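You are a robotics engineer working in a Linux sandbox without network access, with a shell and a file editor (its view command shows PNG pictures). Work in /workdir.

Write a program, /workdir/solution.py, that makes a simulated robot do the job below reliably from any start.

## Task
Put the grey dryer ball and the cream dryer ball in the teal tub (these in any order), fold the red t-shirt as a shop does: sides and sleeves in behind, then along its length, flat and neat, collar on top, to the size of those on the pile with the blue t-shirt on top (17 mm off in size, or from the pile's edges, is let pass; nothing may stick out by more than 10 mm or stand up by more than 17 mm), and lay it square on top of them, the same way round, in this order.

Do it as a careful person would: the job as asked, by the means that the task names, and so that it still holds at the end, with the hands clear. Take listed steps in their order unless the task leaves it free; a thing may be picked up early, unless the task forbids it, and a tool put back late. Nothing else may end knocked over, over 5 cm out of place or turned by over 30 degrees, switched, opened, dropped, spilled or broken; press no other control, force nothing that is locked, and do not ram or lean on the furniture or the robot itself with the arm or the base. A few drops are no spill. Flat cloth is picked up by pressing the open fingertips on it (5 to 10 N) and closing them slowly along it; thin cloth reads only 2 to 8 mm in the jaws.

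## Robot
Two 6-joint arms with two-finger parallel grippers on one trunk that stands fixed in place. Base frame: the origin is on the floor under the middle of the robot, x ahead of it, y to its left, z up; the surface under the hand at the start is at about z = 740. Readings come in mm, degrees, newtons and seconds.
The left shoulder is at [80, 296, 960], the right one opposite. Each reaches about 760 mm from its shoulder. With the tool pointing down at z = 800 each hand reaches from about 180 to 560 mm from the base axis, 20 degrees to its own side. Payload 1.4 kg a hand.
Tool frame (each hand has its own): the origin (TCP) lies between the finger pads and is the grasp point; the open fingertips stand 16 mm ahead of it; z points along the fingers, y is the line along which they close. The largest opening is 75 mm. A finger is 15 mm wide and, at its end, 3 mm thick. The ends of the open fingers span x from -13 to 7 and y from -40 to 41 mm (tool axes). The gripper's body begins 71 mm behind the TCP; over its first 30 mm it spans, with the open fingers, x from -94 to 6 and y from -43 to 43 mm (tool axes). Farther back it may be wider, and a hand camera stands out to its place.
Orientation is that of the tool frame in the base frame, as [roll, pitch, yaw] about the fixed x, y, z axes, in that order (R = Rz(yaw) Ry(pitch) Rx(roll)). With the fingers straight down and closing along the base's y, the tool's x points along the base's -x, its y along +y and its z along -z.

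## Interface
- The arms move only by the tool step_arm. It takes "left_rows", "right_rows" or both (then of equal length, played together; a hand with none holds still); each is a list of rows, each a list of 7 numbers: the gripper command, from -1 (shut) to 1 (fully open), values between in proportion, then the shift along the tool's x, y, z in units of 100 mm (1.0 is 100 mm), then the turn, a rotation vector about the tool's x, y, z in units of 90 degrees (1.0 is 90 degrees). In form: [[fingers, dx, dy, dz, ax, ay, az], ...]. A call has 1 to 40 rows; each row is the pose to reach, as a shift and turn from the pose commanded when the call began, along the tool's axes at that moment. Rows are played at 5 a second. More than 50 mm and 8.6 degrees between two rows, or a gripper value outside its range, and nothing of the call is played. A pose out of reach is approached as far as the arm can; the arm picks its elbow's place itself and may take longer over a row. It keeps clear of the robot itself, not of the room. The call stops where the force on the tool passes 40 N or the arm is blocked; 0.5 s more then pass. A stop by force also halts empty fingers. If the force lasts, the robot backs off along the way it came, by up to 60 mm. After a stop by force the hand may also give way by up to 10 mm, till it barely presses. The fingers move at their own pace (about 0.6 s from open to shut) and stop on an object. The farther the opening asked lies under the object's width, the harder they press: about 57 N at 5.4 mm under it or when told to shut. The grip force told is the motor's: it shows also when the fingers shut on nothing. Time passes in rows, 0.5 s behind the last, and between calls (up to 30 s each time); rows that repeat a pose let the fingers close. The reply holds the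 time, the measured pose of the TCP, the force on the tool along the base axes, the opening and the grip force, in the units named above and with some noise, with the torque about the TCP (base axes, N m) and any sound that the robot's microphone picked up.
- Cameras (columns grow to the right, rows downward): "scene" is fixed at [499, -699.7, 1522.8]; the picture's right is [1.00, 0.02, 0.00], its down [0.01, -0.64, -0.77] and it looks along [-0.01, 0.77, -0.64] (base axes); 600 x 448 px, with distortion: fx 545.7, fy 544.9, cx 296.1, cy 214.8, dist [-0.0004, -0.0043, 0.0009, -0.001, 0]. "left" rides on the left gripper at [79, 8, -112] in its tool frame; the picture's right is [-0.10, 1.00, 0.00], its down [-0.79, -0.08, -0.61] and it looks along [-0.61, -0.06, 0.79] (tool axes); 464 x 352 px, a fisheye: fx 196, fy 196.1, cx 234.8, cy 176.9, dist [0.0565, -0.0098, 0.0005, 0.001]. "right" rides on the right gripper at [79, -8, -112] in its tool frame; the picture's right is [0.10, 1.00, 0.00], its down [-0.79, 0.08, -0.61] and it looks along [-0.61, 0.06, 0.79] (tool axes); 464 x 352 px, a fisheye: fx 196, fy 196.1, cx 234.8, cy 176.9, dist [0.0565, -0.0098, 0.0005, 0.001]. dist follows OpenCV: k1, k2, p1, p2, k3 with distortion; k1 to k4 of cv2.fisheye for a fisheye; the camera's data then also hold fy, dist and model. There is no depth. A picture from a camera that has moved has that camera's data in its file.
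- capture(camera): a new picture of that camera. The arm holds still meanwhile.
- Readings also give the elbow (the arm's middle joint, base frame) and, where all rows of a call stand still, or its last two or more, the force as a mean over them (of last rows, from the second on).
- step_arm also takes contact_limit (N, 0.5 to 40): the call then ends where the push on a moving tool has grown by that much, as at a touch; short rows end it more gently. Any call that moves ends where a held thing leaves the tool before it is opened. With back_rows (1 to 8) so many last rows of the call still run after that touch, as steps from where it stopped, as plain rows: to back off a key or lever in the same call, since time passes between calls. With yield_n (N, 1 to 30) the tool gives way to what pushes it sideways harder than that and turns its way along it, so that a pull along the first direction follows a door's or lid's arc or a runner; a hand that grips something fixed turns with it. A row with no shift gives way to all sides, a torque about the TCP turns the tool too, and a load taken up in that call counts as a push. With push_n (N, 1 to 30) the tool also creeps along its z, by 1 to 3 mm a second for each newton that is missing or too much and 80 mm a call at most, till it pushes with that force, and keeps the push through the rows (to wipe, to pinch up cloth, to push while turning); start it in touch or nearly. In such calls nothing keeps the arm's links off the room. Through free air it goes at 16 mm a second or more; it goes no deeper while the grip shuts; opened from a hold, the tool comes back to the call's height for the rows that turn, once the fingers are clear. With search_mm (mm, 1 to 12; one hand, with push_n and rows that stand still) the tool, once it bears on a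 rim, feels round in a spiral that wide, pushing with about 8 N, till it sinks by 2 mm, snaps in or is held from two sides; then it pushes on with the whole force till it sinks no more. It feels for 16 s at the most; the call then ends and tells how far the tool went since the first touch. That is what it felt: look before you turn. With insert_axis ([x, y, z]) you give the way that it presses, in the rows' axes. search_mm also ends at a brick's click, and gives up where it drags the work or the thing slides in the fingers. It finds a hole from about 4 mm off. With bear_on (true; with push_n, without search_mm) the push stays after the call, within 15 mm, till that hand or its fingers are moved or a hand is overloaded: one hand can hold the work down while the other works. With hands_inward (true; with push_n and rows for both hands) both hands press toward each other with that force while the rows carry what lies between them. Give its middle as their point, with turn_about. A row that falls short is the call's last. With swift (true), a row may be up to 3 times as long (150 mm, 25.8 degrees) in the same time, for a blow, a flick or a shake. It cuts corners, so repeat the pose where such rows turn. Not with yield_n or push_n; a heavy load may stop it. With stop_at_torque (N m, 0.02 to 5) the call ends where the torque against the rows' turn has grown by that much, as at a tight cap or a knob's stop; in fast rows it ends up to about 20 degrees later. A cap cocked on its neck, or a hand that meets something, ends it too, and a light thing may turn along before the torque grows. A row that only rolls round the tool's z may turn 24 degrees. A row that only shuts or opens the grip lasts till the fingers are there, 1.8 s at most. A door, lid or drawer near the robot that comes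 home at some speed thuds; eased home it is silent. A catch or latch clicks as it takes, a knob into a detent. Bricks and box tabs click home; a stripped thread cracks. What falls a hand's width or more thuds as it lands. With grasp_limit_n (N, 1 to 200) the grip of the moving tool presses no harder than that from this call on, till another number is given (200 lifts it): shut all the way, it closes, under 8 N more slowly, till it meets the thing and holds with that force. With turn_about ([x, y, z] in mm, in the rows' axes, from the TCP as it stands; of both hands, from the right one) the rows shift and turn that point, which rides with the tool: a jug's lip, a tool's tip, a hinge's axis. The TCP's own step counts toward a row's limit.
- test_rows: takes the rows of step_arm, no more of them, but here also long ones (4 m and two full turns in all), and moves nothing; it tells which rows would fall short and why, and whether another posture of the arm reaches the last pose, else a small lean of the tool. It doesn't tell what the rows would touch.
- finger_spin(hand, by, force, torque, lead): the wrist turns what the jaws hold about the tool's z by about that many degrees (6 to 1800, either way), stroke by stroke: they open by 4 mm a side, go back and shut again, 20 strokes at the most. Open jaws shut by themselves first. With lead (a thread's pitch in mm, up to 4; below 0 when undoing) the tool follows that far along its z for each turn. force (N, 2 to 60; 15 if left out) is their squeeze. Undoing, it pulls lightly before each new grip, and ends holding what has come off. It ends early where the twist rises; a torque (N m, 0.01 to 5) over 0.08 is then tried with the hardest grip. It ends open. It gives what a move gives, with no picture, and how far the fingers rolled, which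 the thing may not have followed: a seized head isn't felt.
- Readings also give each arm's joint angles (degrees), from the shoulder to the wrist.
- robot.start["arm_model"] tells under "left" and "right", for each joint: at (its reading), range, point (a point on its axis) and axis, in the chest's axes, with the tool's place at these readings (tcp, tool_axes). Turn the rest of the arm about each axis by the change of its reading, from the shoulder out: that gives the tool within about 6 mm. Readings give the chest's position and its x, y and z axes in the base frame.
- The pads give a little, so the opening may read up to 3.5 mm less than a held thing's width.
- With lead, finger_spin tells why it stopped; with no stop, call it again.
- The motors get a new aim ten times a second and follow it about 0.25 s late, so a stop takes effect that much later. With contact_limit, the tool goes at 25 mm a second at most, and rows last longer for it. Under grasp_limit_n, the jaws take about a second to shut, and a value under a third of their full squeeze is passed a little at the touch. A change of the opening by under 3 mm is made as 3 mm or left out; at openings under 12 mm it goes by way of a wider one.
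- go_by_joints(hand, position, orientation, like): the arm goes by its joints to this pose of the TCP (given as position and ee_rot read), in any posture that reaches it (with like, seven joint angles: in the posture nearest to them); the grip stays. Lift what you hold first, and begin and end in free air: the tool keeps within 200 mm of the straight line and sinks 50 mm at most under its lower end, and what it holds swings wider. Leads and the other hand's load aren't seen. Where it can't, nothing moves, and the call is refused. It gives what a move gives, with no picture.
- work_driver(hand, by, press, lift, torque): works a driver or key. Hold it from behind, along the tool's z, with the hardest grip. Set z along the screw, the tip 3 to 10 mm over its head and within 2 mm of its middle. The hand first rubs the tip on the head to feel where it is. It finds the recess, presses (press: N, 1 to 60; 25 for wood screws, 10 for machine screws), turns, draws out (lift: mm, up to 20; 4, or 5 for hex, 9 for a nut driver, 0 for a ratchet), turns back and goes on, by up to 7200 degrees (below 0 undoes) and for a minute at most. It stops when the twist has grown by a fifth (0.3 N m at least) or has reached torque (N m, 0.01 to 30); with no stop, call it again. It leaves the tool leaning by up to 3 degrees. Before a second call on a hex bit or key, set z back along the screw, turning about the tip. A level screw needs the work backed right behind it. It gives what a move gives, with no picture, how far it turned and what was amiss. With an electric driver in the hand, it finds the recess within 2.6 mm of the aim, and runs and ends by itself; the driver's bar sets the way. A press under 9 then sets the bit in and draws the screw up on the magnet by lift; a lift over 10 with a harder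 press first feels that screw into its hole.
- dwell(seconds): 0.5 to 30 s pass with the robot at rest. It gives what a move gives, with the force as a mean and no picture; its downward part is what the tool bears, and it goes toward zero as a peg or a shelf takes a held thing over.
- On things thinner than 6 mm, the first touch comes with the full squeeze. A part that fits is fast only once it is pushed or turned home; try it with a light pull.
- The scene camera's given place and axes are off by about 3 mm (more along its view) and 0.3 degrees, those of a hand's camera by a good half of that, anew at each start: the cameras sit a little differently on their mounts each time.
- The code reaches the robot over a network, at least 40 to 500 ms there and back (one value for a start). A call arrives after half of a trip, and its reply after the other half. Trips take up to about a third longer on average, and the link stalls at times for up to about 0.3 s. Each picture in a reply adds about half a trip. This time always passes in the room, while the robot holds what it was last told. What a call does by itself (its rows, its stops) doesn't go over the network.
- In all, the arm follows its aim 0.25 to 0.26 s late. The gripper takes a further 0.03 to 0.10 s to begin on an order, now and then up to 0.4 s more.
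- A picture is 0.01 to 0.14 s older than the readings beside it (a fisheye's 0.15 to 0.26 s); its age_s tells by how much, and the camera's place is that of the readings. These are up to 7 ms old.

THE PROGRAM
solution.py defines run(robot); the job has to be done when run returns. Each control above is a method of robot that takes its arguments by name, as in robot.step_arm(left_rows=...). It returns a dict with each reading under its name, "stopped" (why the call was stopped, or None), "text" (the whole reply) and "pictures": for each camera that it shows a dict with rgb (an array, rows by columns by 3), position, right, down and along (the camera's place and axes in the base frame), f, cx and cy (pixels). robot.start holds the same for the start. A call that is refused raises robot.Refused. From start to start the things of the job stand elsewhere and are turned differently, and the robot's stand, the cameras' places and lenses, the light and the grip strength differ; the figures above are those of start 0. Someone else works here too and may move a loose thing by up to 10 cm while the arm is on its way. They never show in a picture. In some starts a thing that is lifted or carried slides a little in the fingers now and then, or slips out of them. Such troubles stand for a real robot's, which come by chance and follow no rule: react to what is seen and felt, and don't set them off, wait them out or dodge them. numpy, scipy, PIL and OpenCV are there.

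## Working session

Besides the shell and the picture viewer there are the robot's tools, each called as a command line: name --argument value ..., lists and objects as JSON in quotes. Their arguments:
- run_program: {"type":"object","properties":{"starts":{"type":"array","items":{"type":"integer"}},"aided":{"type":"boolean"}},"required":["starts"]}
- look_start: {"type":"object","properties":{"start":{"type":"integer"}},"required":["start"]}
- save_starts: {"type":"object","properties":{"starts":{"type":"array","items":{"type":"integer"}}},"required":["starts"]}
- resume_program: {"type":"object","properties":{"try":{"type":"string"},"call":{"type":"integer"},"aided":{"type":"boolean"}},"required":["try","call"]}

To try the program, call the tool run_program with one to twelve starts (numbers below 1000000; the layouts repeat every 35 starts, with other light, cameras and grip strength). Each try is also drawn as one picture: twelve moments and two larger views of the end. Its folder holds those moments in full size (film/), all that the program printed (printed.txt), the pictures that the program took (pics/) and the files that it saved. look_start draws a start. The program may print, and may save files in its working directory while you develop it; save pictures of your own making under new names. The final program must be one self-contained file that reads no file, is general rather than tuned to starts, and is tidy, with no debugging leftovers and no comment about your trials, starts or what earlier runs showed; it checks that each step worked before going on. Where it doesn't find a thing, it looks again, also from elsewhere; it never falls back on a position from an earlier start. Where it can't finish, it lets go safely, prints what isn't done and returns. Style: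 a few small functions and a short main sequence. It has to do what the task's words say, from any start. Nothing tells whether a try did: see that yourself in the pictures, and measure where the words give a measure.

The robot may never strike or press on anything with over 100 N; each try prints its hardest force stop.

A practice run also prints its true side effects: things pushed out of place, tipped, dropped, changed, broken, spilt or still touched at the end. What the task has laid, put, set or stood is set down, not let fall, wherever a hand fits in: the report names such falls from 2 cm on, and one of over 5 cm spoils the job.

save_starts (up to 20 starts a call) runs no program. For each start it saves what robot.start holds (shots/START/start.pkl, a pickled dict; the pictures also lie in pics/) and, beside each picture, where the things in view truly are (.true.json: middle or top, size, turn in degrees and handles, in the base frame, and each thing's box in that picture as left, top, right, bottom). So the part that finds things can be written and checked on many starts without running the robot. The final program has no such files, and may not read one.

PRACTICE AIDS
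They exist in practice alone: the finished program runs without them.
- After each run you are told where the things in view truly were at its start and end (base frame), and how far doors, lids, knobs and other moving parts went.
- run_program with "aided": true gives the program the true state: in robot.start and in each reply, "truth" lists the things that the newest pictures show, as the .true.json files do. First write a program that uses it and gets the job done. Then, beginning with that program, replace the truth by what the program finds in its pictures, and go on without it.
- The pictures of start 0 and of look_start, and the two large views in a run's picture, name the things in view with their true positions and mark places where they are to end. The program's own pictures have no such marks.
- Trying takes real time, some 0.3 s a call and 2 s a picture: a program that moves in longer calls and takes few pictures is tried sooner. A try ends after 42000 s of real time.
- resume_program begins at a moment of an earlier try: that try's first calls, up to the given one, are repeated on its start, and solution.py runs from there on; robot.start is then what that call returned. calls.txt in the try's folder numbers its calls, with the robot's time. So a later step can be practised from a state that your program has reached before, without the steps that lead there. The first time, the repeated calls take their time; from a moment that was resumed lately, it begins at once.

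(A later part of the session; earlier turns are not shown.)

```bash
cd /workdir; cat src/0_dev.py src/a_geo.py src/b_see.py
```

```text
import time, pickle, sys
import numpy as np
np.set_printoptions(precision=1, suppress=True, linewidth=200)
LOG = open("log.txt", "w")
T0 = time.time()
STATE = dict(n=0, truth={}, tag="", clock=0)
def log(*a): print(*a, file=LOG, flush=True)
def trace(rig, reply, paths):
    STATE["clock"] = reply["clock"]
    tag = "/".join(sys._getframe(i).f_code.co_name for i in (3, 2))
    extra = [l[:220] for l in reply["text"].split("\n") if not l.startswith(("clock", "left_", "right_", "chest", "stops so")) and "joints allow" not in l]
    if extra: log("  TEXT", tag, extra)
    for h in paths:
        a = rig.arm[h]; p, R = a.pose(a.q, a.fix)
        log(f"[{reply['clock']:.1f}|{time.time()-T0:.0f}] {tag} {h[0]} at {p} err {p - a.aim[0]} rot {angles(R @ a.aim[1].T)} F {a.force} w {a.width}")
def keep(rig, camera, picture, reply):
    STATE["n"] += 1
    STATE["truth"].update({t["name"]: t for t in reply.get("truth") or [] if "top" not in t})
    tag = sys._getframe(2).f_code.co_name
    if tag == "look_down": tag = sys._getframe(3).f_code.co_name
    log("  pic", STATE["n"], camera, tag, STATE["tag"])
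    pickle.dump(dict(picture, rgb=np.clip(picture["rgb"] * 160, 0, 255).astype(np.uint8), camera=camera, tag=tag, stage=STATE["tag"], truth=dict(STATE["truth"])), open(f"p{STATE['n']:03d}.pkl", "wb"))
def stage(tag):
    STATE["tag"] = tag; log("==", tag, f"[{STATE['clock']:.1f}|{time.time()-T0:.0f}]")
def report(rig, look=True):
    if look: rig.look("scene")
    t = STATE["truth"].get("red t-shirt", {})
    log("TRUTH", STATE["tag"], {k: v for k, v in t.items() if k not in ("name", "box")})
import cv2
import numpy as np
from scipy.optimize import least_squares
from scipy.spatial import cKDTree
from scipy.spatial.transform import Rotation

SIDE = {"left": 1, "right": -1}
HAND = {1: "left", -1: "right"}
TABLE = 740.0
UP = np.array([0.0, 0.0, 1.0])
TIP = np.array([-3.0, 0.0, 16.0])        # middle of the fingertips in the tool frame
WRIST = np.array([44.0, 0.0, 166.3])     # the TCP seen from the wrist, in tool axes
CAMERA = np.array([90.0, 0.0, -138.0])   # a hand's camera seen from the fingertips, in tool axes
BALL = 25.5                              # radius of a dryer ball


class Trouble(Exception):
    """A step cannot be finished."""


# ---------------------------------------------------------------- geometry

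def turn(axis, degrees):
    c, s = np.cos(np.radians(degrees)), np.sin(np.radians(degrees))
    return np.array({"x": [[1, 0, 0], [0, c, -s], [0, s, c]],
                     "y": [[c, 0, s], [0, 1, 0], [-s, 0, c]],
                     "z": [[c, -s, 0], [s, c, 0], [0, 0, 1]]}[axis])


def rotvec(v):
    return Rotation.from_rotvec(v, degrees=True).as_matrix()


def angles(R):
    return Rotation.from_matrix(R).as_rotvec(degrees=True)


def unit(v):
    return v / (np.linalg.norm(v, axis=-1, keepdims=True) + 1e-9)


def heading(degrees):
    return turn("z", degrees)[:, 0]


def point(xy, z):
    xy = np.asarray(xy, float)[..., :2]
    return np.concatenate([xy, np.full(xy.shape[:-1] + (1,), z)], -1)


def place(frame, uw, z=TABLE):
    """Base coordinates of points given along and across a frame (x, y, yaw) on the table."""
    return point(np.asarray(uw, float) @ turn("z", frame[2])[:2, :2].T + frame[:2], z)


def local(frame, xy):
    return (np.asarray(xy, float)[..., :2] - frame[:2]) @ turn("z", frame[2])[:2, :2]


def shifted(frame, u=0.0, w=0.0, yaw=0.0):
    return np.array([*place(frame, [u, w])[:2], frame[2] + yaw])


def gap(p, frame, size):
    """How far points lie outside an oblong; below zero inside it."""
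    beyond = abs(local(frame, p)) - np.array(size) / 2
    return np.linalg.norm(np.maximum(beyond, 0), axis=-1) + np.minimum(beyond.max(-1), 0)


def attitude(yaw=0.0, lean=0.0, toward=None):
    """Fingers down with the camera behind as seen along yaw, then leant to point toward a bearing."""
    toward = yaw if toward is None else toward
    return turn("z", toward) @ turn("y", -lean) @ turn("z", yaw - toward) @ np.diag([-1.0, 1.0, -1.0])


def bearing(hand, p):
    return np.degrees(np.arctan2(p[1] - 300 * SIDE[hand], p[0] - 60))


def radius(hand, p):
    return np.hypot(p[0] - 60, p[1] - 300 * SIDE[hand])


def chain(hand, q):
    """Fingertip place and attitude at these joint angles, and a point on and the direction of each joint's axis."""
    base = np.array([60.0, 300 * SIDE[hand], 960.0])
    R1 = turn("z", q[0])
    R2 = R1 @ turn("y", q[1])
    R3 = R2 @ turn("y", q[2] - 90)
    R4 = R3 @ turn("y", q[3])
    R = R4 @ turn("z", q[4]) @ turn("y", 90) @ turn("z", q[5])
    shoulder = base + R1 @ [20, 0, 0]
    elbow = shoulder + R2 @ [0, 0, 264]
    fore = elbow + R3 @ [245, 0, 60]
    wrist = fore + R4 @ [74, 0, 0]
    return (wrist + R @ (WRIST + TIP), R, np.array([base, shoulder, elbow, fore, wrist, wrist]),
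            np.array([UP, R1[:, 1], R1[:, 1], R1[:, 1], R4[:, 2], R[:, 2]]))


def solve(hand, tip, R):
    """The joint angles for a fingertip pose."""
    d = np.asarray(tip, float) - R @ (WRIST + TIP) - [60, 300 * SIDE[hand], 960]
    pan = np.degrees(np.arctan2(d[1], d[0]))
    M = turn("z", -pan) @ R
    dip = np.arctan2(-M[2, 2], M[0, 2])
    a, b = np.hypot(d[0], d[1]) - 20 - 74 * np.cos(dip), d[2] + 74 * np.sin(dip)
    bend = np.arccos(np.clip((a * a + b * b - 264 ** 2 - 252.24 ** 2) / (2 * 264 * 252.24), -1, 1))
    lift = np.degrees(np.arctan2(a, b) - np.arctan2(252.24 * np.sin(bend), 264 + 252.24 * np.cos(bend)))
    elbow = np.degrees(bend) + 13.76
    back = np.array([-np.sin(dip), 0, -np.cos(dip)])
    return np.array([pan, lift, elbow, np.degrees(dip) - lift - elbow + 90, np.degrees(np.arcsin(M[1, 2])),
                     np.degrees(np.arctan2(-M[:, 1] @ back, M[:, 0] @ back))])


def between(a, b, t):
    return a[0] + (b[0] - a[0]) * t, a[1] @ rotvec(angles(a[1].T @ b[1]) * t)


def glide(start, tip=None, R=None, opening=None, step=40.0):
    """Even steps (fingertip place, attitude, opening) from one state of a hand to another."""
    end = (start[0] if tip is None else np.asarray(tip, float), start[1] if R is None else R,
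           start[2] if opening is None else opening)
    way, turning = np.linalg.norm(end[0] - start[0]), np.linalg.norm(angles(start[1].T @ end[1]))
    n = int(max(way / step, turning / 7.5, (way + 0.28 * turning) / 47)) + 1
    return [(*between(start, end, t), start[2] + (end[2] - start[2]) * t) for t in np.arange(1, n + 1) / n]


def swing(hand, start, tip, R, opening=None):
    """Like glide, but with the joints turning evenly."""
    q0, q1 = solve(hand, *start[:2]), solve(hand, tip, R)
    n = int(max(abs(q1 - q0).max() / 6, np.linalg.norm(tip - start[0]) / 40)) + 1
    return [(*chain(hand, q0 + (q1 - q0) * t)[:2], start[2] if opening is None else opening) for t in np.arange(1, n + 1) / n]


# ---------------------------------------------------------------- pictures

# Outlines of a finger and of the gripper's body in a hand's picture, in pixels from the fingertip.
FINGER = np.array([[6, -6], [-6, -6], [-54, 40], [-92, 86], [-70, 125], [16, 125]])
PALM = np.array([[-118, 88], [118, 88], [118, 150], [70, 220], [-70, 220], [-118, 150]])


def project(picture, points):
    x, y, z = np.moveaxis((np.asarray(points, float) - picture["position"]) @ picture["axes"].T, -1, 0)
    k = picture["dist"]
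    if picture["model"] == "fisheye":
        r = np.hypot(x, y) + 1e-9
        t = np.arctan2(r, z)
        s = t * (1 + t * t * (k[0] + t * t * (k[1] + t * t * (k[2] + t * t * k[3])))) / r
        u, v = x * s, y * s
    else:
        x, y = x / z, y / z
        r2 = x * x + y * y
        s = 1 + r2 * (k[0] + r2 * (k[1] + r2 * k[4]))
        u = x * s + 2 * k[2] * x * y + k[3] * (r2 + 2 * x * x)
        v = y * s + 2 * k[3] * x * y + k[2] * (r2 + 2 * y * y)
    return np.stack([picture["cx"] + picture["f"] * u, picture["cy"] + picture["fy"] * v], -1)


def sample(picture, points):
    """The colours at a two-dimensional array of points; black outside the picture."""
    return cv2.remap(picture["rgb"], project(picture, points).astype(np.float32), None, cv2.INTER_LINEAR)


def lattice(centre, reach, step, z):
    ticks = np.arange(-reach, reach + step / 2, step)
    return point(np.stack(np.meshgrid(centre[0] + ticks, centre[1] + ticks, indexing="ij"), -1), z)


def develop(raw):
    """A picture with its colours scaled so that the bare table is white."""
    picture = dict(raw, position=np.array(raw["position"], float),
                   axes=np.array([raw["right"], raw["down"], raw["along"]], float),
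                   rgb=cv2.GaussianBlur(raw["rgb"].astype(np.float32), (0, 0), 0.6))
    seen = sample(picture, lattice((520, 0), 600, 12, TABLE)[25:75]).reshape(-1, 3)
    pale = seen[(seen.min(1) > 0.5 * seen.max(1)) & (seen.max(1) > 50) & (seen.max(1) < 250)]
    white = np.median(pale[pale.sum(1) >= np.percentile(pale.sum(1), 30)], 0) if len(pale) > 20 else np.full(3, 170)
    picture["rgb"] /= white.astype(np.float32)
    return picture


def hide_gripper(picture, tip, R, width, with_ball):
    """Paint a hand's own fingers, and a ball between them, black in its camera's picture."""
    scale = picture["f"] / 196
    middle, left, right = project(picture, [tip + R[:, 1] * width * s / 2 for s in (0, -1, 1)])
    shapes = [left + FINGER * scale, right + FINGER * [-scale, scale], middle + PALM * scale]
    for shape in shapes:
        cv2.fillPoly(picture["rgb"], [shape.astype(np.int32)], 0)
    if with_ball:
        cv2.circle(picture["rgb"], tuple(int(v) for v in project(picture, tip - R[:, 2] * 9)), int(46 * scale), 0, -1)


def tint(rgb, name):
    """Above zero where the colour is the named one; "pale" is grey, cream or white."""
    r, g, b = np.moveaxis(rgb, -1, 0)

    def over(x, y):
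        return (x - y) / (x + y + 0.06)

    if name == "red":
        return np.minimum(over(r, g) - 0.27, 0.45 - over(g, b))
    if name == "blue":
        return np.minimum(over(b, r) - 0.25, over(b, g) - 0.11)
    if name == "teal":
        return np.minimum(over(g, r) - 0.25, 0.11 - over(b, g))
    if name == "yellow":
        return np.minimum(over(g, b) - 0.3, 0.3 - over(r, g))
    return np.minimum.reduce([0.15 - abs(over(r, g)), 0.22 - abs(over(g, b)), g - 0.13])


def border(picture, colour, centre, reach, z):
    """Points (x, y) and outward normals on the visible border of a coloured thing that lies at height z."""
    step = max(1.0, reach / 220)
    grid = lattice(centre, reach, step, z)
    rgb = sample(picture, grid)
    mask = (tint(rgb, colour) > 0).astype(np.uint8)
    loops = [c for c in cv2.findContours(mask, cv2.RETR_EXTERNAL, cv2.CHAIN_APPROX_NONE)[0]
             if cv2.contourArea(c) * step ** 2 > 600]
    if not loops:
        return np.zeros((0, 4))
    cells = np.vstack(loops)[:, 0, ::-1]
    filled = cv2.GaussianBlur(cv2.drawContours(mask * 0, loops, -1, 1, -1).astype(np.float32), (0, 0), 2.5 / step)
    normals = -unit(np.stack(np.gradient(filled), -1)[tuple(cells.T)])
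    beyond = np.round(cells + normals * 6 / step).astype(int)
    clear = ((beyond >= 0) & (beyond < len(grid))).all(1)
    clear[clear] = rgb[tuple(beyond[clear].T)].max(1) > 0.17
    return np.hstack([grid[tuple(cells.T)][:, :2] + normals * step / 2, normals])[clear]


def rim(polygon):
    """Points and outward normals along a clockwise polygon."""
    sides = [(a, b, int(np.linalg.norm(b - a) / 2) + 1) for a, b in zip(polygon, np.roll(polygon, -1, 0))]
    return np.array([[*(a + (b - a) * (i + 0.5) / n), *unit(np.array([a[1] - b[1], b[0] - a[0]]))]
                     for a, b, n in sides for i in range(n)])


def pair(edge, model, frame, gate):
    """Which border points lie near the model's rim, and the rim points that they belong to."""
    seen = np.hstack([local(frame, edge), local([0, 0, frame[2]], edge[:, 2:]) * gate * 0.7])
    distance, nearest = cKDTree(model * [1, 1, gate * 0.7, gate * 0.7]).query(seen)
    return distance < gate, model[nearest[distance < gate]]


def fit(edge, polygon, frame, gates=(60, 40, 25, 14, 8), stiff=0.01):
    """The frame at which a polygon lies best on a border, and how many of its millimetres are then borne out."""
    model, frame = rim(polygon), np.array(frame, float)
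    if len(edge) < 15:
        return frame, 0
    for gate in gates:
        near, partners = pair(edge, model, frame, gate)
        if near.sum() < 15:
            return frame, 0
        start = frame

        def misfit(f):
            gaps = ((local(f, edge[near]) - partners[:, :2]) * partners[:, 2:]).sum(1)
            return np.r_[gaps, (f - start) * [0.3, 0.3, 0.3 + stiff * len(gaps)]]

        frame = least_squares(misfit, frame, loss="soft_l1", f_scale=gate / 6, max_nfev=6).x
    return frame, 2 * len(np.unique(partners, axis=0))


def roundness(picture, centres, margin):
    """From 0 to 1: how well a dryer ball at each of the centres explains the picture."""
    along = centres - picture["position"]
    across = unit(np.cross(along, [1.0, 0.01, 0.0]))
    size = BALL / np.sqrt(1 - BALL ** 2 / (along ** 2).sum(1))[:, None, None]
    phase = np.radians(np.arange(0, 360, 15))[:, None]

    def ring(scale, ahead=0.0):
        spokes = np.cos(phase + ahead) * across[:, None] + np.sin(phase + ahead) * np.cross(unit(along), across)[:, None]
        return sample(picture, centres[:, None] + spokes * size * scale)

    def contrast(a, b):
        ratio = np.log((a + 0.06) / (b + 0.06))
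        return ((ratio - 0.7 * ratio.mean(-1, keepdims=True)) ** 2).sum(-1)

    outer = ring(1 + margin)
    radial, sideways = contrast(ring(1 - margin), outer), contrast(ring(1, -margin), ring(1, margin))
    filled = (tint(np.hstack([ring(0.35), ring(0.7)]), "pale") > 0).mean(1)
    return filled * ((outer.max(-1) > 0.02) * (radial - sideways) / (radial + sideways + 0.001)).mean(1)


def find_ball(picture, centre, reach, admit, least=0.58):
    """The centre of a dryer ball within reach of a place and where admit allows it, or None."""
    def scores(centre, reach, step, margin):
        grid = lattice(centre, reach, step, TABLE + BALL)
        centres = grid[(tint(sample(picture, grid), "pale") > 0) & (abs(grid[..., 0] - 500) < 310) & admit(grid)]
        parts = [roundness(picture, centres[i:i + 8000], margin) for i in range(0, len(centres), 8000)]
        return centres, np.concatenate(parts + [[]])

    centres, coarse = scores(centre, reach, 5, 0.18)
    ball = None
    for _ in range(6):
        if not len(centres):
            break
        p, best = centres[coarse.argmax()], coarse.max()
        others = np.linalg.norm(centres - p, axis=1) > 25
        centres, coarse = centres[others], coarse[others]
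        for finer in ((6, 1.5, 0.12), (1.5, 0.5, 0.08)):
            near, fine = scores(p, *finer)
            p, best = near[fine.argmax()], max(best, fine.max())
        if best > least:
            ball, least = p, best
    log("  ball", ball, round(least, 2))  # dev
    return ball


def oblong(length, width):
    return np.array([[-1, -1], [-1, 1], [1, 1], [1, -1]]) * [length / 2, width / 2]


def find_shape(picture, colour, polygon, z, centre, reach):
    """The frame of a thing of this colour and outline, or None."""
    edge = border(picture, colour, centre, reach, z)
    if len(edge) < 40:
        return None
    starts = [[*np.percentile(edge[:, :2], [5, 95], axis=0).mean(0), yaw] for yaw in (0, 45, 90, -45)]
    frame, support = max((fit(edge, polygon, start) for start in starts + [centre] * (len(centre) == 3)), key=lambda f: f[1])
    log("  shape", colour, frame, support)  # dev
    return frame if support > 0.55 * len(rim(polygon)) else None


def find_packet(picture, frame, z):
    """The folded shirt's frame (at the middle of its fold, pointing to the open end) and its size; or None."""
    edge = border(picture, "red", place(frame, [110, 0]), 260, z)
    if len(edge) < 200:
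        return None
    v = np.array([*np.percentile(edge[:, :2], [5, 95], axis=0).mean(0), frame[2], 215, 188])
    for scale in (20, 4):
        v = least_squares(lambda v: gap(edge, v[:3], v[3:]), v, loss="soft_l1", f_scale=scale, max_nfev=30).x
    frame = shifted(v[:3], -v[3] / 2)
    log("  packet", frame, v[3:], "tips", np.percentile(local(frame, edge), [0.3, 99.7], axis=0).T.ravel())  # dev
    return frame, v[3:]
```

```bash
cd /workdir; cat src/c_arm.py src/d_cal.py src/e_ball.py
```

```text
# ---------------------------------------------------------------- arms

STIFFNESS = np.array([80, 80, 80, 10, 10, 10.0])    # of the joints, N m per radian
FRICTION = np.array([0.1, 0.5, 0.33, 0.3, 0, 0.3])  # degrees by which each joint trails its order
PARK = {hand: (np.array([270.0, 450 * side, 960]), attitude(25 * side)) for hand, side in SIDE.items()}


def sag(q):
    return np.array([0, 0, 0, 0.8 * np.cos(np.radians(q[1] + q[2] + q[3] - 90)), 0, 0])


class Arm:
    """One arm's readings and its calibration: joint offsets, a shift, and its camera's shift and turn."""

    def __init__(self, hand, reply):
        self.hand, self.fix, self.slack, self.opening = hand, np.zeros(15), np.zeros(6), 75.0
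        self.read(reply)
        self.settle()
        self.astray = False

    def read(self, reply):
        R = Rotation.from_euler("xyz", reply[self.hand + "_ee_rot"], degrees=True).as_matrix()
        self.reading = np.array(reply[self.hand + "_position"]) + R @ TIP, R
        self.q, self.width = solve(self.hand, *self.reading), reply[self.hand + "_width"]
        self.force = np.array(reply[self.hand + "_wrist_force"])  # dev

    def settle(self):
        """Take the place where the arm stands as its order and aim."""
        self.order, self.aim = chain(self.hand, self.q + FRICTION * self.slack)[:2], self.pose(self.q, self.fix)

    def pose(self, q, fix):
        tip, R = chain(self.hand, q + fix[:6] + sag(q))[:2]
        return tip + fix[6:9], R

    def tip(self):
        return self.pose(self.q, self.fix)[0]

    def motors(self, tip, R):
        q = solve(self.hand, tip - self.fix[6:9], R) - self.fix[:6]
        return q - sag(q)

    def leeway(self, tip, R):
        """Degrees to the nearest end of a joint's safe range; below zero beyond it."""
        q = self.motors(tip, R)
        return min(q[2] - 42, 172 - q[2], 85 - abs(q[3]), 85 - abs(q[4]), 115 - abs(q[5]))

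    def reaches(self, tip, R, spare=0):
        return self.leeway(tip, R) >= spare

    def clears_trunk(self, tip, R):
        """Whether the camera stays off the trunk's plate while the fingertips press down."""
        tip, R = chain(self.hand, self.motors(tip - 20 * UP, R))[:2]
        x, _, z = tip + R @ CAMERA
        return np.hypot(max(x - 156, 0), max(z - 855, 0)) > 34

    def reaching(self, p, yaw=None, toward=None, least=0, spare=4):
        """The most upright attitude in which the fingertips reach a point."""
        leans = [attitude(bearing(self.hand, p) if yaw is None else yaw, lean, toward) for lean in range(least, 58, 2)]
        return max(leans, key=lambda R: min(self.leeway(p, R), spare))

    def reachable(self, p, R):
        """A pose near to the given one, at its height, that is clear of the trunk and within the joints' ranges."""
        p = np.array([max(p[0], min(270, p[0] + p[2] - 790)), p[1], p[2]])
        for _ in range(60):
            if self.motors(p, R)[2] < 48:
                p = p - 6 * heading(bearing(self.hand, p))
        limit = np.array([180, 180, 180, 80, 80, 108])
        return self.pose(np.clip(self.motors(p, R), -limit, limit), self.fix)

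    def camera(self, picture, fix):
        """A picture of this hand's camera with the camera's calibrated place."""
        (tip, R), (tip0, R0) = self.pose(picture["q"], fix), chain(self.hand, picture["q"])[:2]
        return dict(picture, position=tip + R @ (R0.T @ (picture["position"] - tip0) + fix[9:12]),
                    axes=picture["axes"] @ (R @ rotvec(fix[12:15]) @ R0.T).T)

    def orders(self, path):
        """What to order so that the fingertips follow a path and push with the forces that it names."""
        last, orders = self.motors(*self.aim), [(*self.order, self.opening)]
        for tip, R, opening, *force in path:
            q = self.motors(tip, R)
            if not self.reaches(tip, R, -5): log("  OUT OF RANGE", self.hand, tip, q)  # dev
            self.slack, last = np.clip(self.slack + (q - last) / 0.3, -1, 1), q
            if force:
                tip, _, points, axes = chain(self.hand, q)
                q = q + np.degrees(np.cross(axes, tip - points) @ force[0] / 1000 / STIFFNESS)
            orders.append((*chain(self.hand, q + FRICTION * self.slack)[:2], opening))
        return orders

    def rows(self, orders):
        p0, R0 = self.order
        return [[float(np.clip(opening / 37.5 - 1, -1, 1)), *map(float, R0.T @ (p - R @ TIP - p0 + R0 @ TIP) / 100),
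                 *map(float, angles(R0.T @ R) / 90)] for p, R, opening in orders]


def row_count(a, b):
    return int(max(np.linalg.norm(b[0] - b[1] @ TIP - a[0] + a[1] @ TIP) / 49.5,
                   np.linalg.norm(angles(a[1].T @ b[1])) / 8.3)) + 1


class Rig:
    """Both arms, moved along paths of (fingertip place, attitude, opening[, force])."""

    def __init__(self, robot):
        self.robot = robot
        self.arm = {hand: Arm(hand, robot.start) for hand in SIDE}

    def at(self, hand):
        return (*self.arm[hand].aim, self.arm[hand].opening)

    def play(self, paths, **options):
        """Play the hands' paths together; False if that was stopped or fell short."""
        n = max(map(len, paths.values()))
        coarse = {hand: self.arm[hand].orders(path + path[-1:] * (n - len(path))) for hand, path in paths.items()}
        parts = [max(row_count(v[i], v[i + 1]) for v in coarse.values()) for i in range(n)]
        fine = {hand: [(*between(v[i], v[i + 1], (k + 1) / parts[i]), v[i + 1][2]) for i in range(n) for k in range(parts[i])]
                for hand, v in coarse.items()}
        for i in range(0, sum(parts), 40):
            reply = self.robot.step_arm(**{hand + "_rows": self.arm[hand].rows(v[i:i + 40]) for hand, v in fine.items()}, **options)
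            for arm in self.arm.values():
                arm.read(reply)
            for hand, v in fine.items():
                *self.arm[hand].order, self.arm[hand].opening = v[i:i + 40][-1]
                self.arm[hand].aim = paths[hand][-1][:2]
            trace(self, reply, paths)  # dev
            if reply["stopped"] or "short by" in reply["text"]:
                for hand in paths:
                    self.arm[hand].settle()
                    self.arm[hand].astray = True
                return False
        return True

    def go(self, hand, tip=None, R=None, opening=None, step=40.0, **options):
        return self.play({hand: glide(self.at(hand), tip, R, opening, step)}, **options)

    def travel(self, hand, tip, R, opening=None, height=835):
        """Bring a hand to a pose in free air by a way above all that stands on the table."""
        arm = self.arm[hand]
        for _ in range(3):
            path = [self.at(hand)]
            if np.linalg.norm((tip - path[0][0])[:2]) > 40 or np.linalg.norm(angles(R.T @ path[0][1])) > 40:
                if path[0][0][2] < height - 10:
                    path += glide(path[-1], *arm.reachable(point(path[0][0], height), path[0][1]))
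                path += swing(hand, path[-1], *arm.reachable(point(tip, max(tip[2], height)), R), opening)
            arrived = self.play({hand: path[1:] + glide(path[-1], tip, R, opening)})
            if arrived and not arm.astray:
                return True
            if arrived:     # after a stop the order is only known again once the arm rests in free air
                arm.settle()
                arm.astray = False
        return False

    def park(self, *hands):
        for hand in hands:
            if np.linalg.norm(self.at(hand)[0] - PARK[hand][0]) > 20:
                self.travel(hand, *PARK[hand])

    def gather(self, goals, opening):
        """Bring hands to their poses one after the other."""
        self.park(*list(goals)[1:])
        for hand, (tip, R) in goals.items():
            self.travel(hand, tip, R, opening)

    def look(self, camera, calibrated=True):
        reply = self.robot.capture(camera=camera)
        picture = develop(reply["pictures"][camera])
        if camera in SIDE:
            arm = self.arm[camera]
            picture["q"] = arm.q
            picture["whole"] = np.clip(picture["rgb"] * 160, 0, 255).astype(np.uint8)  # dev
            hide_gripper(picture, *arm.reading, arm.width, arm.width > arm.opening + 30)
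            if calibrated:
                picture = arm.camera(picture, arm.fix)
        keep(self, camera, picture, reply)  # dev
        return picture

    def look_down(self, centre, hand=None, yaw=None, z=930):
        """A picture from above a place, taken by the nearer hand."""
        hand = hand or nearer(centre)
        self.park(HAND[-SIDE[hand]])
        self.travel(hand, *self.arm[hand].reachable(point(centre, z), attitude(bearing(hand, centre) if yaw is None else yaw)), 75)
        return self.look(hand)


def nearer(p):
    return "left" if p[1] > 0 else "right"



# ---------------------------------------------------------------- the flat shirt, and calibration on it

# Half of the shirt's outline, along from the hem and across from the middle.
HALF = np.array([[0, 166.5], [263.5, 166.5], [249.5, 205], [338, 262], [348.5, 252.5], [399.5, 165.5],
                 [437, 73.6], [443, 63], [451.5, 54], [440.5, 34], [436, 9]])
STRIP = 88.0                     # half the shirt's width with both sides folded in
PILE, PILE_TOP = (229.0, 189.0), TABLE + 42
PILE_HALF = np.array([[-113, 76], [-100, 84], [0, 88], [77, 91], [91, 60], [103, 48], [93, 12]])
TUB, TUB_TOP = (160.0, 100.0), TABLE + 45
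SURVEY = [((300, 200, 930), 0, 0), ((450, 190, 830), 0, -60), ((540, 120, 830), 28, 0), ((540, -20, 830), 40, 0),
          ((400, 20, 830), 15, 70), ((270, -120, 830), 10, 60), ((320, 40, 830), 35, 0), ((330, 330, 880), 5, -70)]
SEARCH = [(350, 150), (500, 300), (330, 400), (450, 520), (480, 100)]


def mirrored(left, right):
    return np.vstack([left, right[::-1] * [1, -1]])


def outline(*folded):
    """The shirt's outline with these sides (1 left, -1 right) folded in."""
    narrow = np.vstack([[[0, STRIP], [431, STRIP]], HALF[6:]])
    return mirrored(*(narrow if side in folded else HALF for side in (1, -1)))


def views(rig, first):
    """Pictures of the whole table: the scene camera's, then each hand's from several places."""
    rig.park(*SIDE)
    yield rig.look("scene")
    for hand in (first, HAND[-SIDE[first]]):
        for x, y in SEARCH:
            yield rig.look_down((x, y * SIDE[hand]), hand, z=970)


def locate(rig, what, colour, polygon, top, hand, near=None):
    """The frame of a thing, measured from right above it."""
    def sightings():
        yield near
        for picture in views(rig, hand):
            yield find_shape(picture, colour, polygon, top - 12, (480, 0), 700)

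    for frame in sightings():
        for _ in range(3):
            if frame is not None:
                guess, frame = frame, find_shape(rig.look_down(frame, hand, -90, z=900), colour, polygon, top, frame, 260)
                if frame is not None and np.linalg.norm((frame - guess)[:2]) < 35:
                    return frame
    raise Trouble(f"the {what} was not found")


def find_pile(rig, near=None):
    return locate(rig, "pile", "blue", mirrored(PILE_HALF, PILE_HALF), PILE_TOP - 6, "right", near)


def find_tub(rig, near=None):
    tub = locate(rig, "teal tub", "teal", oblong(*TUB), TUB_TOP, "left", near)
    return np.array([*tub[:2], (tub[2] + 90) % 180 - 90])


def find_flat_shirt(*pictures):
    edge = np.vstack([border(picture, "red", (480, 0), 480, TABLE + 3) for picture in pictures])
    if len(edge) < 100:
        return None
    low, high = np.percentile(edge[:, :2], [1, 99], axis=0)
    frame, support = max((fit(edge, outline(), [high[0] - 450, y, 0]) for y in (low[1] + 262, high[1] - 262)), key=lambda f: f[1])
    log("  flat", frame, support)  # dev
    return frame if support > 450 else None


def match_rim(picture, frame):
    """Points of the flat shirt's outline that a picture shows, with their pixels and the border's normals there."""
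    edge = border(picture, "red", place(frame, [225, 0]), 340, TABLE + 3)
    if len(edge) < 100:
        return None
    model = rim(outline())
    near, partners = pair(edge, model, fit(edge, outline(), frame, (60, 40, 25, 18))[0], 18)
    edge = edge[near]
    pixels = project(picture, point(edge, TABLE + 3))
    along = project(picture, point(edge[:, :2] + edge[:, [3, 2]] * [1, -1], TABLE + 3)) - pixels
    return partners, pixels, unit(along)[:, ::-1] * [1, -1]


def calibrate(rig):
    """Find each arm's joint and camera errors from its own pictures of the flat shirt's outline."""
    shots, overviews = [], [rig.look("scene")]
    rig.park(*SIDE)
    overviews.append(rig.look("scene"))
    for hand, side in SIDE.items():
        for p, lean, roll in SURVEY:
            p = np.array(p, float) * [1, side, 1]
            rig.go(hand, p, attitude(bearing(hand, p) + roll * side, lean, bearing(hand, p)))
            shots.append((rig.arm[hand], rig.look(hand, calibrated=False)))
        rig.park(hand)
    for pictures in [overviews] + [[picture] for _, picture in shots]:
        frame = find_flat_shirt(*pictures)
        if frame is not None:
            return adjust(rig, shots, frame)
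    raise Trouble("the red t-shirt was not found lying flat")


def adjust(rig, shots, seen):
    spread = np.array([1, 1, 1, 3, 2.5, 2.5, 6, 6, 6, 1.2, 1.2, 1.2, 0.25, 0.25, 0.25] * 2 + [10, 10, 0.3])
    v = np.zeros(33)

    def fix(v, arm):
        return v[:15] if arm.hand == "left" else v[15:30]

    def misfit(v):
        gaps, priors = [], v.copy()
        for arm, picture, (partners, pixels, normals) in matches:
            shown = project(arm.camera(picture, fix(v, arm)), place(seen + v[30:], partners[:, :2], TABLE + 3))
            gaps.append(((shown - pixels) * normals).sum(1))
        for arm in rig.arm.values():
            home = solve(arm.hand, [300, 300 * SIDE[arm.hand], 940], attitude())
            fix(priors, arm)[6:9] = arm.pose(home, fix(v, arm))[0] - chain(arm.hand, home)[0]
        gaps = [np.sign(g) * np.sqrt(np.log1p(g * g / scale ** 2) * 12 / len(g)) * scale for g in gaps]
        return np.concatenate(gaps + [priors / spread])

    for scale in (6, 3, 1.5):
        matches = [(arm, picture, match_rim(arm.camera(picture, fix(v, arm)), seen + v[30:])) for arm, picture in shots]
        matches = [(arm, picture, [part[::3] for part in m]) for arm, picture, m in matches if m and len(m[0]) > 90]
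        result = least_squares(misfit, v, x_scale=spread, max_nfev=10)
        v = result.x
        log("cal", len(matches), round(result.cost, 1), v[:15], v[15:30], v[30:])  # dev
    for arm in rig.arm.values():
        arm.fix = fix(v, arm)
        arm.aim = arm.pose(solve(arm.hand, *arm.order) - FRICTION * arm.slack, arm.fix)
    return seen + v[30:]



# ---------------------------------------------------------------- the dryer balls

DEEP = 8        # how far the fingertips reach past a ball's middle


def room(p, tub, pile):
    return np.minimum(gap(p, tub, TUB), gap(p, pile, PILE))


def ball_attitude(arm, p, tub, pile):
    """An attitude for taking a ball that keeps the open hand off the tub, the pile and the trunk."""
    def merit(option):
        roll, R = option
        clearance = min(room(p + R[:, 1] * w, tub, pile) for w in (-55, 55))
        nearest = min((p + R @ [x, y, -75])[0] for x in (-94, 6) for y in (-62, 62))
        return min(clearance, 25) - abs(roll) / 6 - 100 * (not arm.reaches(p + R[:, 2] * DEEP, R)) + 3 * min(0, nearest - 165)

    return max(((roll, arm.reaching(p + 45 * UP, bearing(arm.hand, p) + roll, spare=10)) for roll in range(-75, 76, 25)), key=merit)[1]


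def take_ball(rig, hand, p, tub, pile):
    """Take the ball that lies at about p; False if there is none or it is not in the jaws."""
    rig.park(HAND[-SIDE[hand]])
    for _ in range(4):
        R = ball_attitude(rig.arm[hand], p, tub, pile)
        rig.travel(hand, p - R[:, 2] * 25 + 30 * UP, R, 75)
        picture = rig.look(hand)
        expected, p = p, find_ball(picture, p, 135, lambda at: gap(at, tub, TUB) > 0)
        if p is None:
            return False
        if np.linalg.norm(p - expected) < 15:
            break
    if (tint(sample(picture, lattice(p, 40, 40, TABLE)), "red") > 0).any():
        p = p + unit(picture["position"] - p) * 4 + 2 * UP
    path = glide(rig.at(hand), p - R[:, 2] * 30) + glide((p - R[:, 2] * 30, R, 75), p + R[:, 2] * DEEP, step=14)
    if rig.play({hand: path + path[-1:]}):
        rig.play({hand: [(*rig.at(hand)[:2], 0)] * 7}, grasp_limit_n=25)
    if 38 < rig.arm[hand].width < 60:
        return True
    release_ball(rig, hand, 75)
    return False


def release_ball(rig, hand, opening):
    p, R, _ = rig.at(hand)
    rig.play({hand: [(p, R, opening)] * 3 + glide((p, R, opening), p - R[:, 2] * 30 + 40 * UP, step=20)}, grasp_limit_n=200)


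def carry_ball(rig, hand, goal, R, tub, pile):
    """Carry the ball, as low as the things on the table allow, to above a place; False if it was lost."""
    tip, R0, _ = rig.at(hand)
    start = (tip - R0[:, 2] * DEEP, R0, 0)
    path = [(point(p, TABLE + BALL + 22 + 38 * np.clip((95 - room(p, tub, pile)) / 30, 0, 1)) + Rp[:, 2] * DEEP, Rp, 0)
            for p, Rp, _ in [start] + glide(start, goal, R, step=24)]
    return rig.play({hand: glide(rig.at(hand), path[0][0], step=15) + path[1:]}) and rig.arm[hand].width > 35


def set_ball_down(rig, hand, goal, R):
    above = glide(rig.at(hand), point(goal + R[:, 2] * DEEP, rig.at(hand)[0][2]), R, step=15)
    rig.play({hand: above + glide(above[-1], goal + R[:, 2] * DEEP, step=12)})
    release_ball(rig, hand, 63)


def fetch_ball(rig, relay, tub, pile, least):
    """Get a ball from the table into the left hand; the right hand first brings it to relay where that is needed."""
    for picture in views(rig, "right"):
        p = find_ball(picture, (480, 0), 650, lambda at: room(at, tub, pile) > 10, least)
        if p is not None and radius("left", p) > max(590, radius("right", p)):
            if not take_ball(rig, "right", p, tub, pile):
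                continue
            R = rig.arm["right"].reaching(relay + 60 * UP)
            if not carry_ball(rig, "right", relay, R, tub, pile):
                release_ball(rig, "right", 75)
                return False
            set_ball_down(rig, "right", relay, R)
            p = point(relay, TABLE + BALL)
        if p is not None and take_ball(rig, "left", p, tub, pile):
            return True
    return False


def put_in_tub(rig, along, tub, pile):
    """Set the ball in the left hand down in the tub, so far along from its middle."""
    for _ in range(3):
        goal = place(tub, [along, 0], TABLE + BALL + 7)
        R = rig.arm["left"].reaching(goal + 60 * UP, tub[2])
        if not carry_ball(rig, "left", goal, R, tub, pile):
            return release_ball(rig, "left", 75)
        seen = find_shape(rig.look("left"), "teal", oblong(*TUB), TUB_TOP, tub, 220)
        expected, tub = tub, tub if seen is None else np.array([*seen[:2], (seen[2] + 90) % 180 - 90])
        if np.linalg.norm((tub - expected)[:2]) < 15:
            break
    set_ball_down(rig, "left", place(tub, [along, 0], goal[2]), R)


def balls_in_tub(picture, tub):
    balls = []
    for _ in range(2):
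        p = find_ball(picture, tub, 90, lambda at: np.all(
            [gap(at, tub, TUB) < -12] + [np.linalg.norm(at - ball, axis=-1) > 42 for ball in balls], axis=0))
        if p is not None:
            balls.append(p)
    return balls


def stow_balls(rig, shirt, pile):
    """Put both balls in the tub and return the tub's frame."""
    tub, relay = None, np.array([420, 0.6 * shirt[1], TABLE + BALL + 6])
    for least in (0.62, 0.62, 0.62, 0.58, 0.54, 0.5, 0.5):
        tub = find_tub(rig, tub)
        inside = balls_in_tub(rig.look("left"), tub)
        if len(inside) == 2:
            return tub
        if fetch_ball(rig, relay, tub, pile, least):
            put_in_tub(rig, -42 if inside and local(tub, inside[0])[0] > 0 else 42, tub, pile)
    raise Trouble("the two balls are not both in the tub")
```

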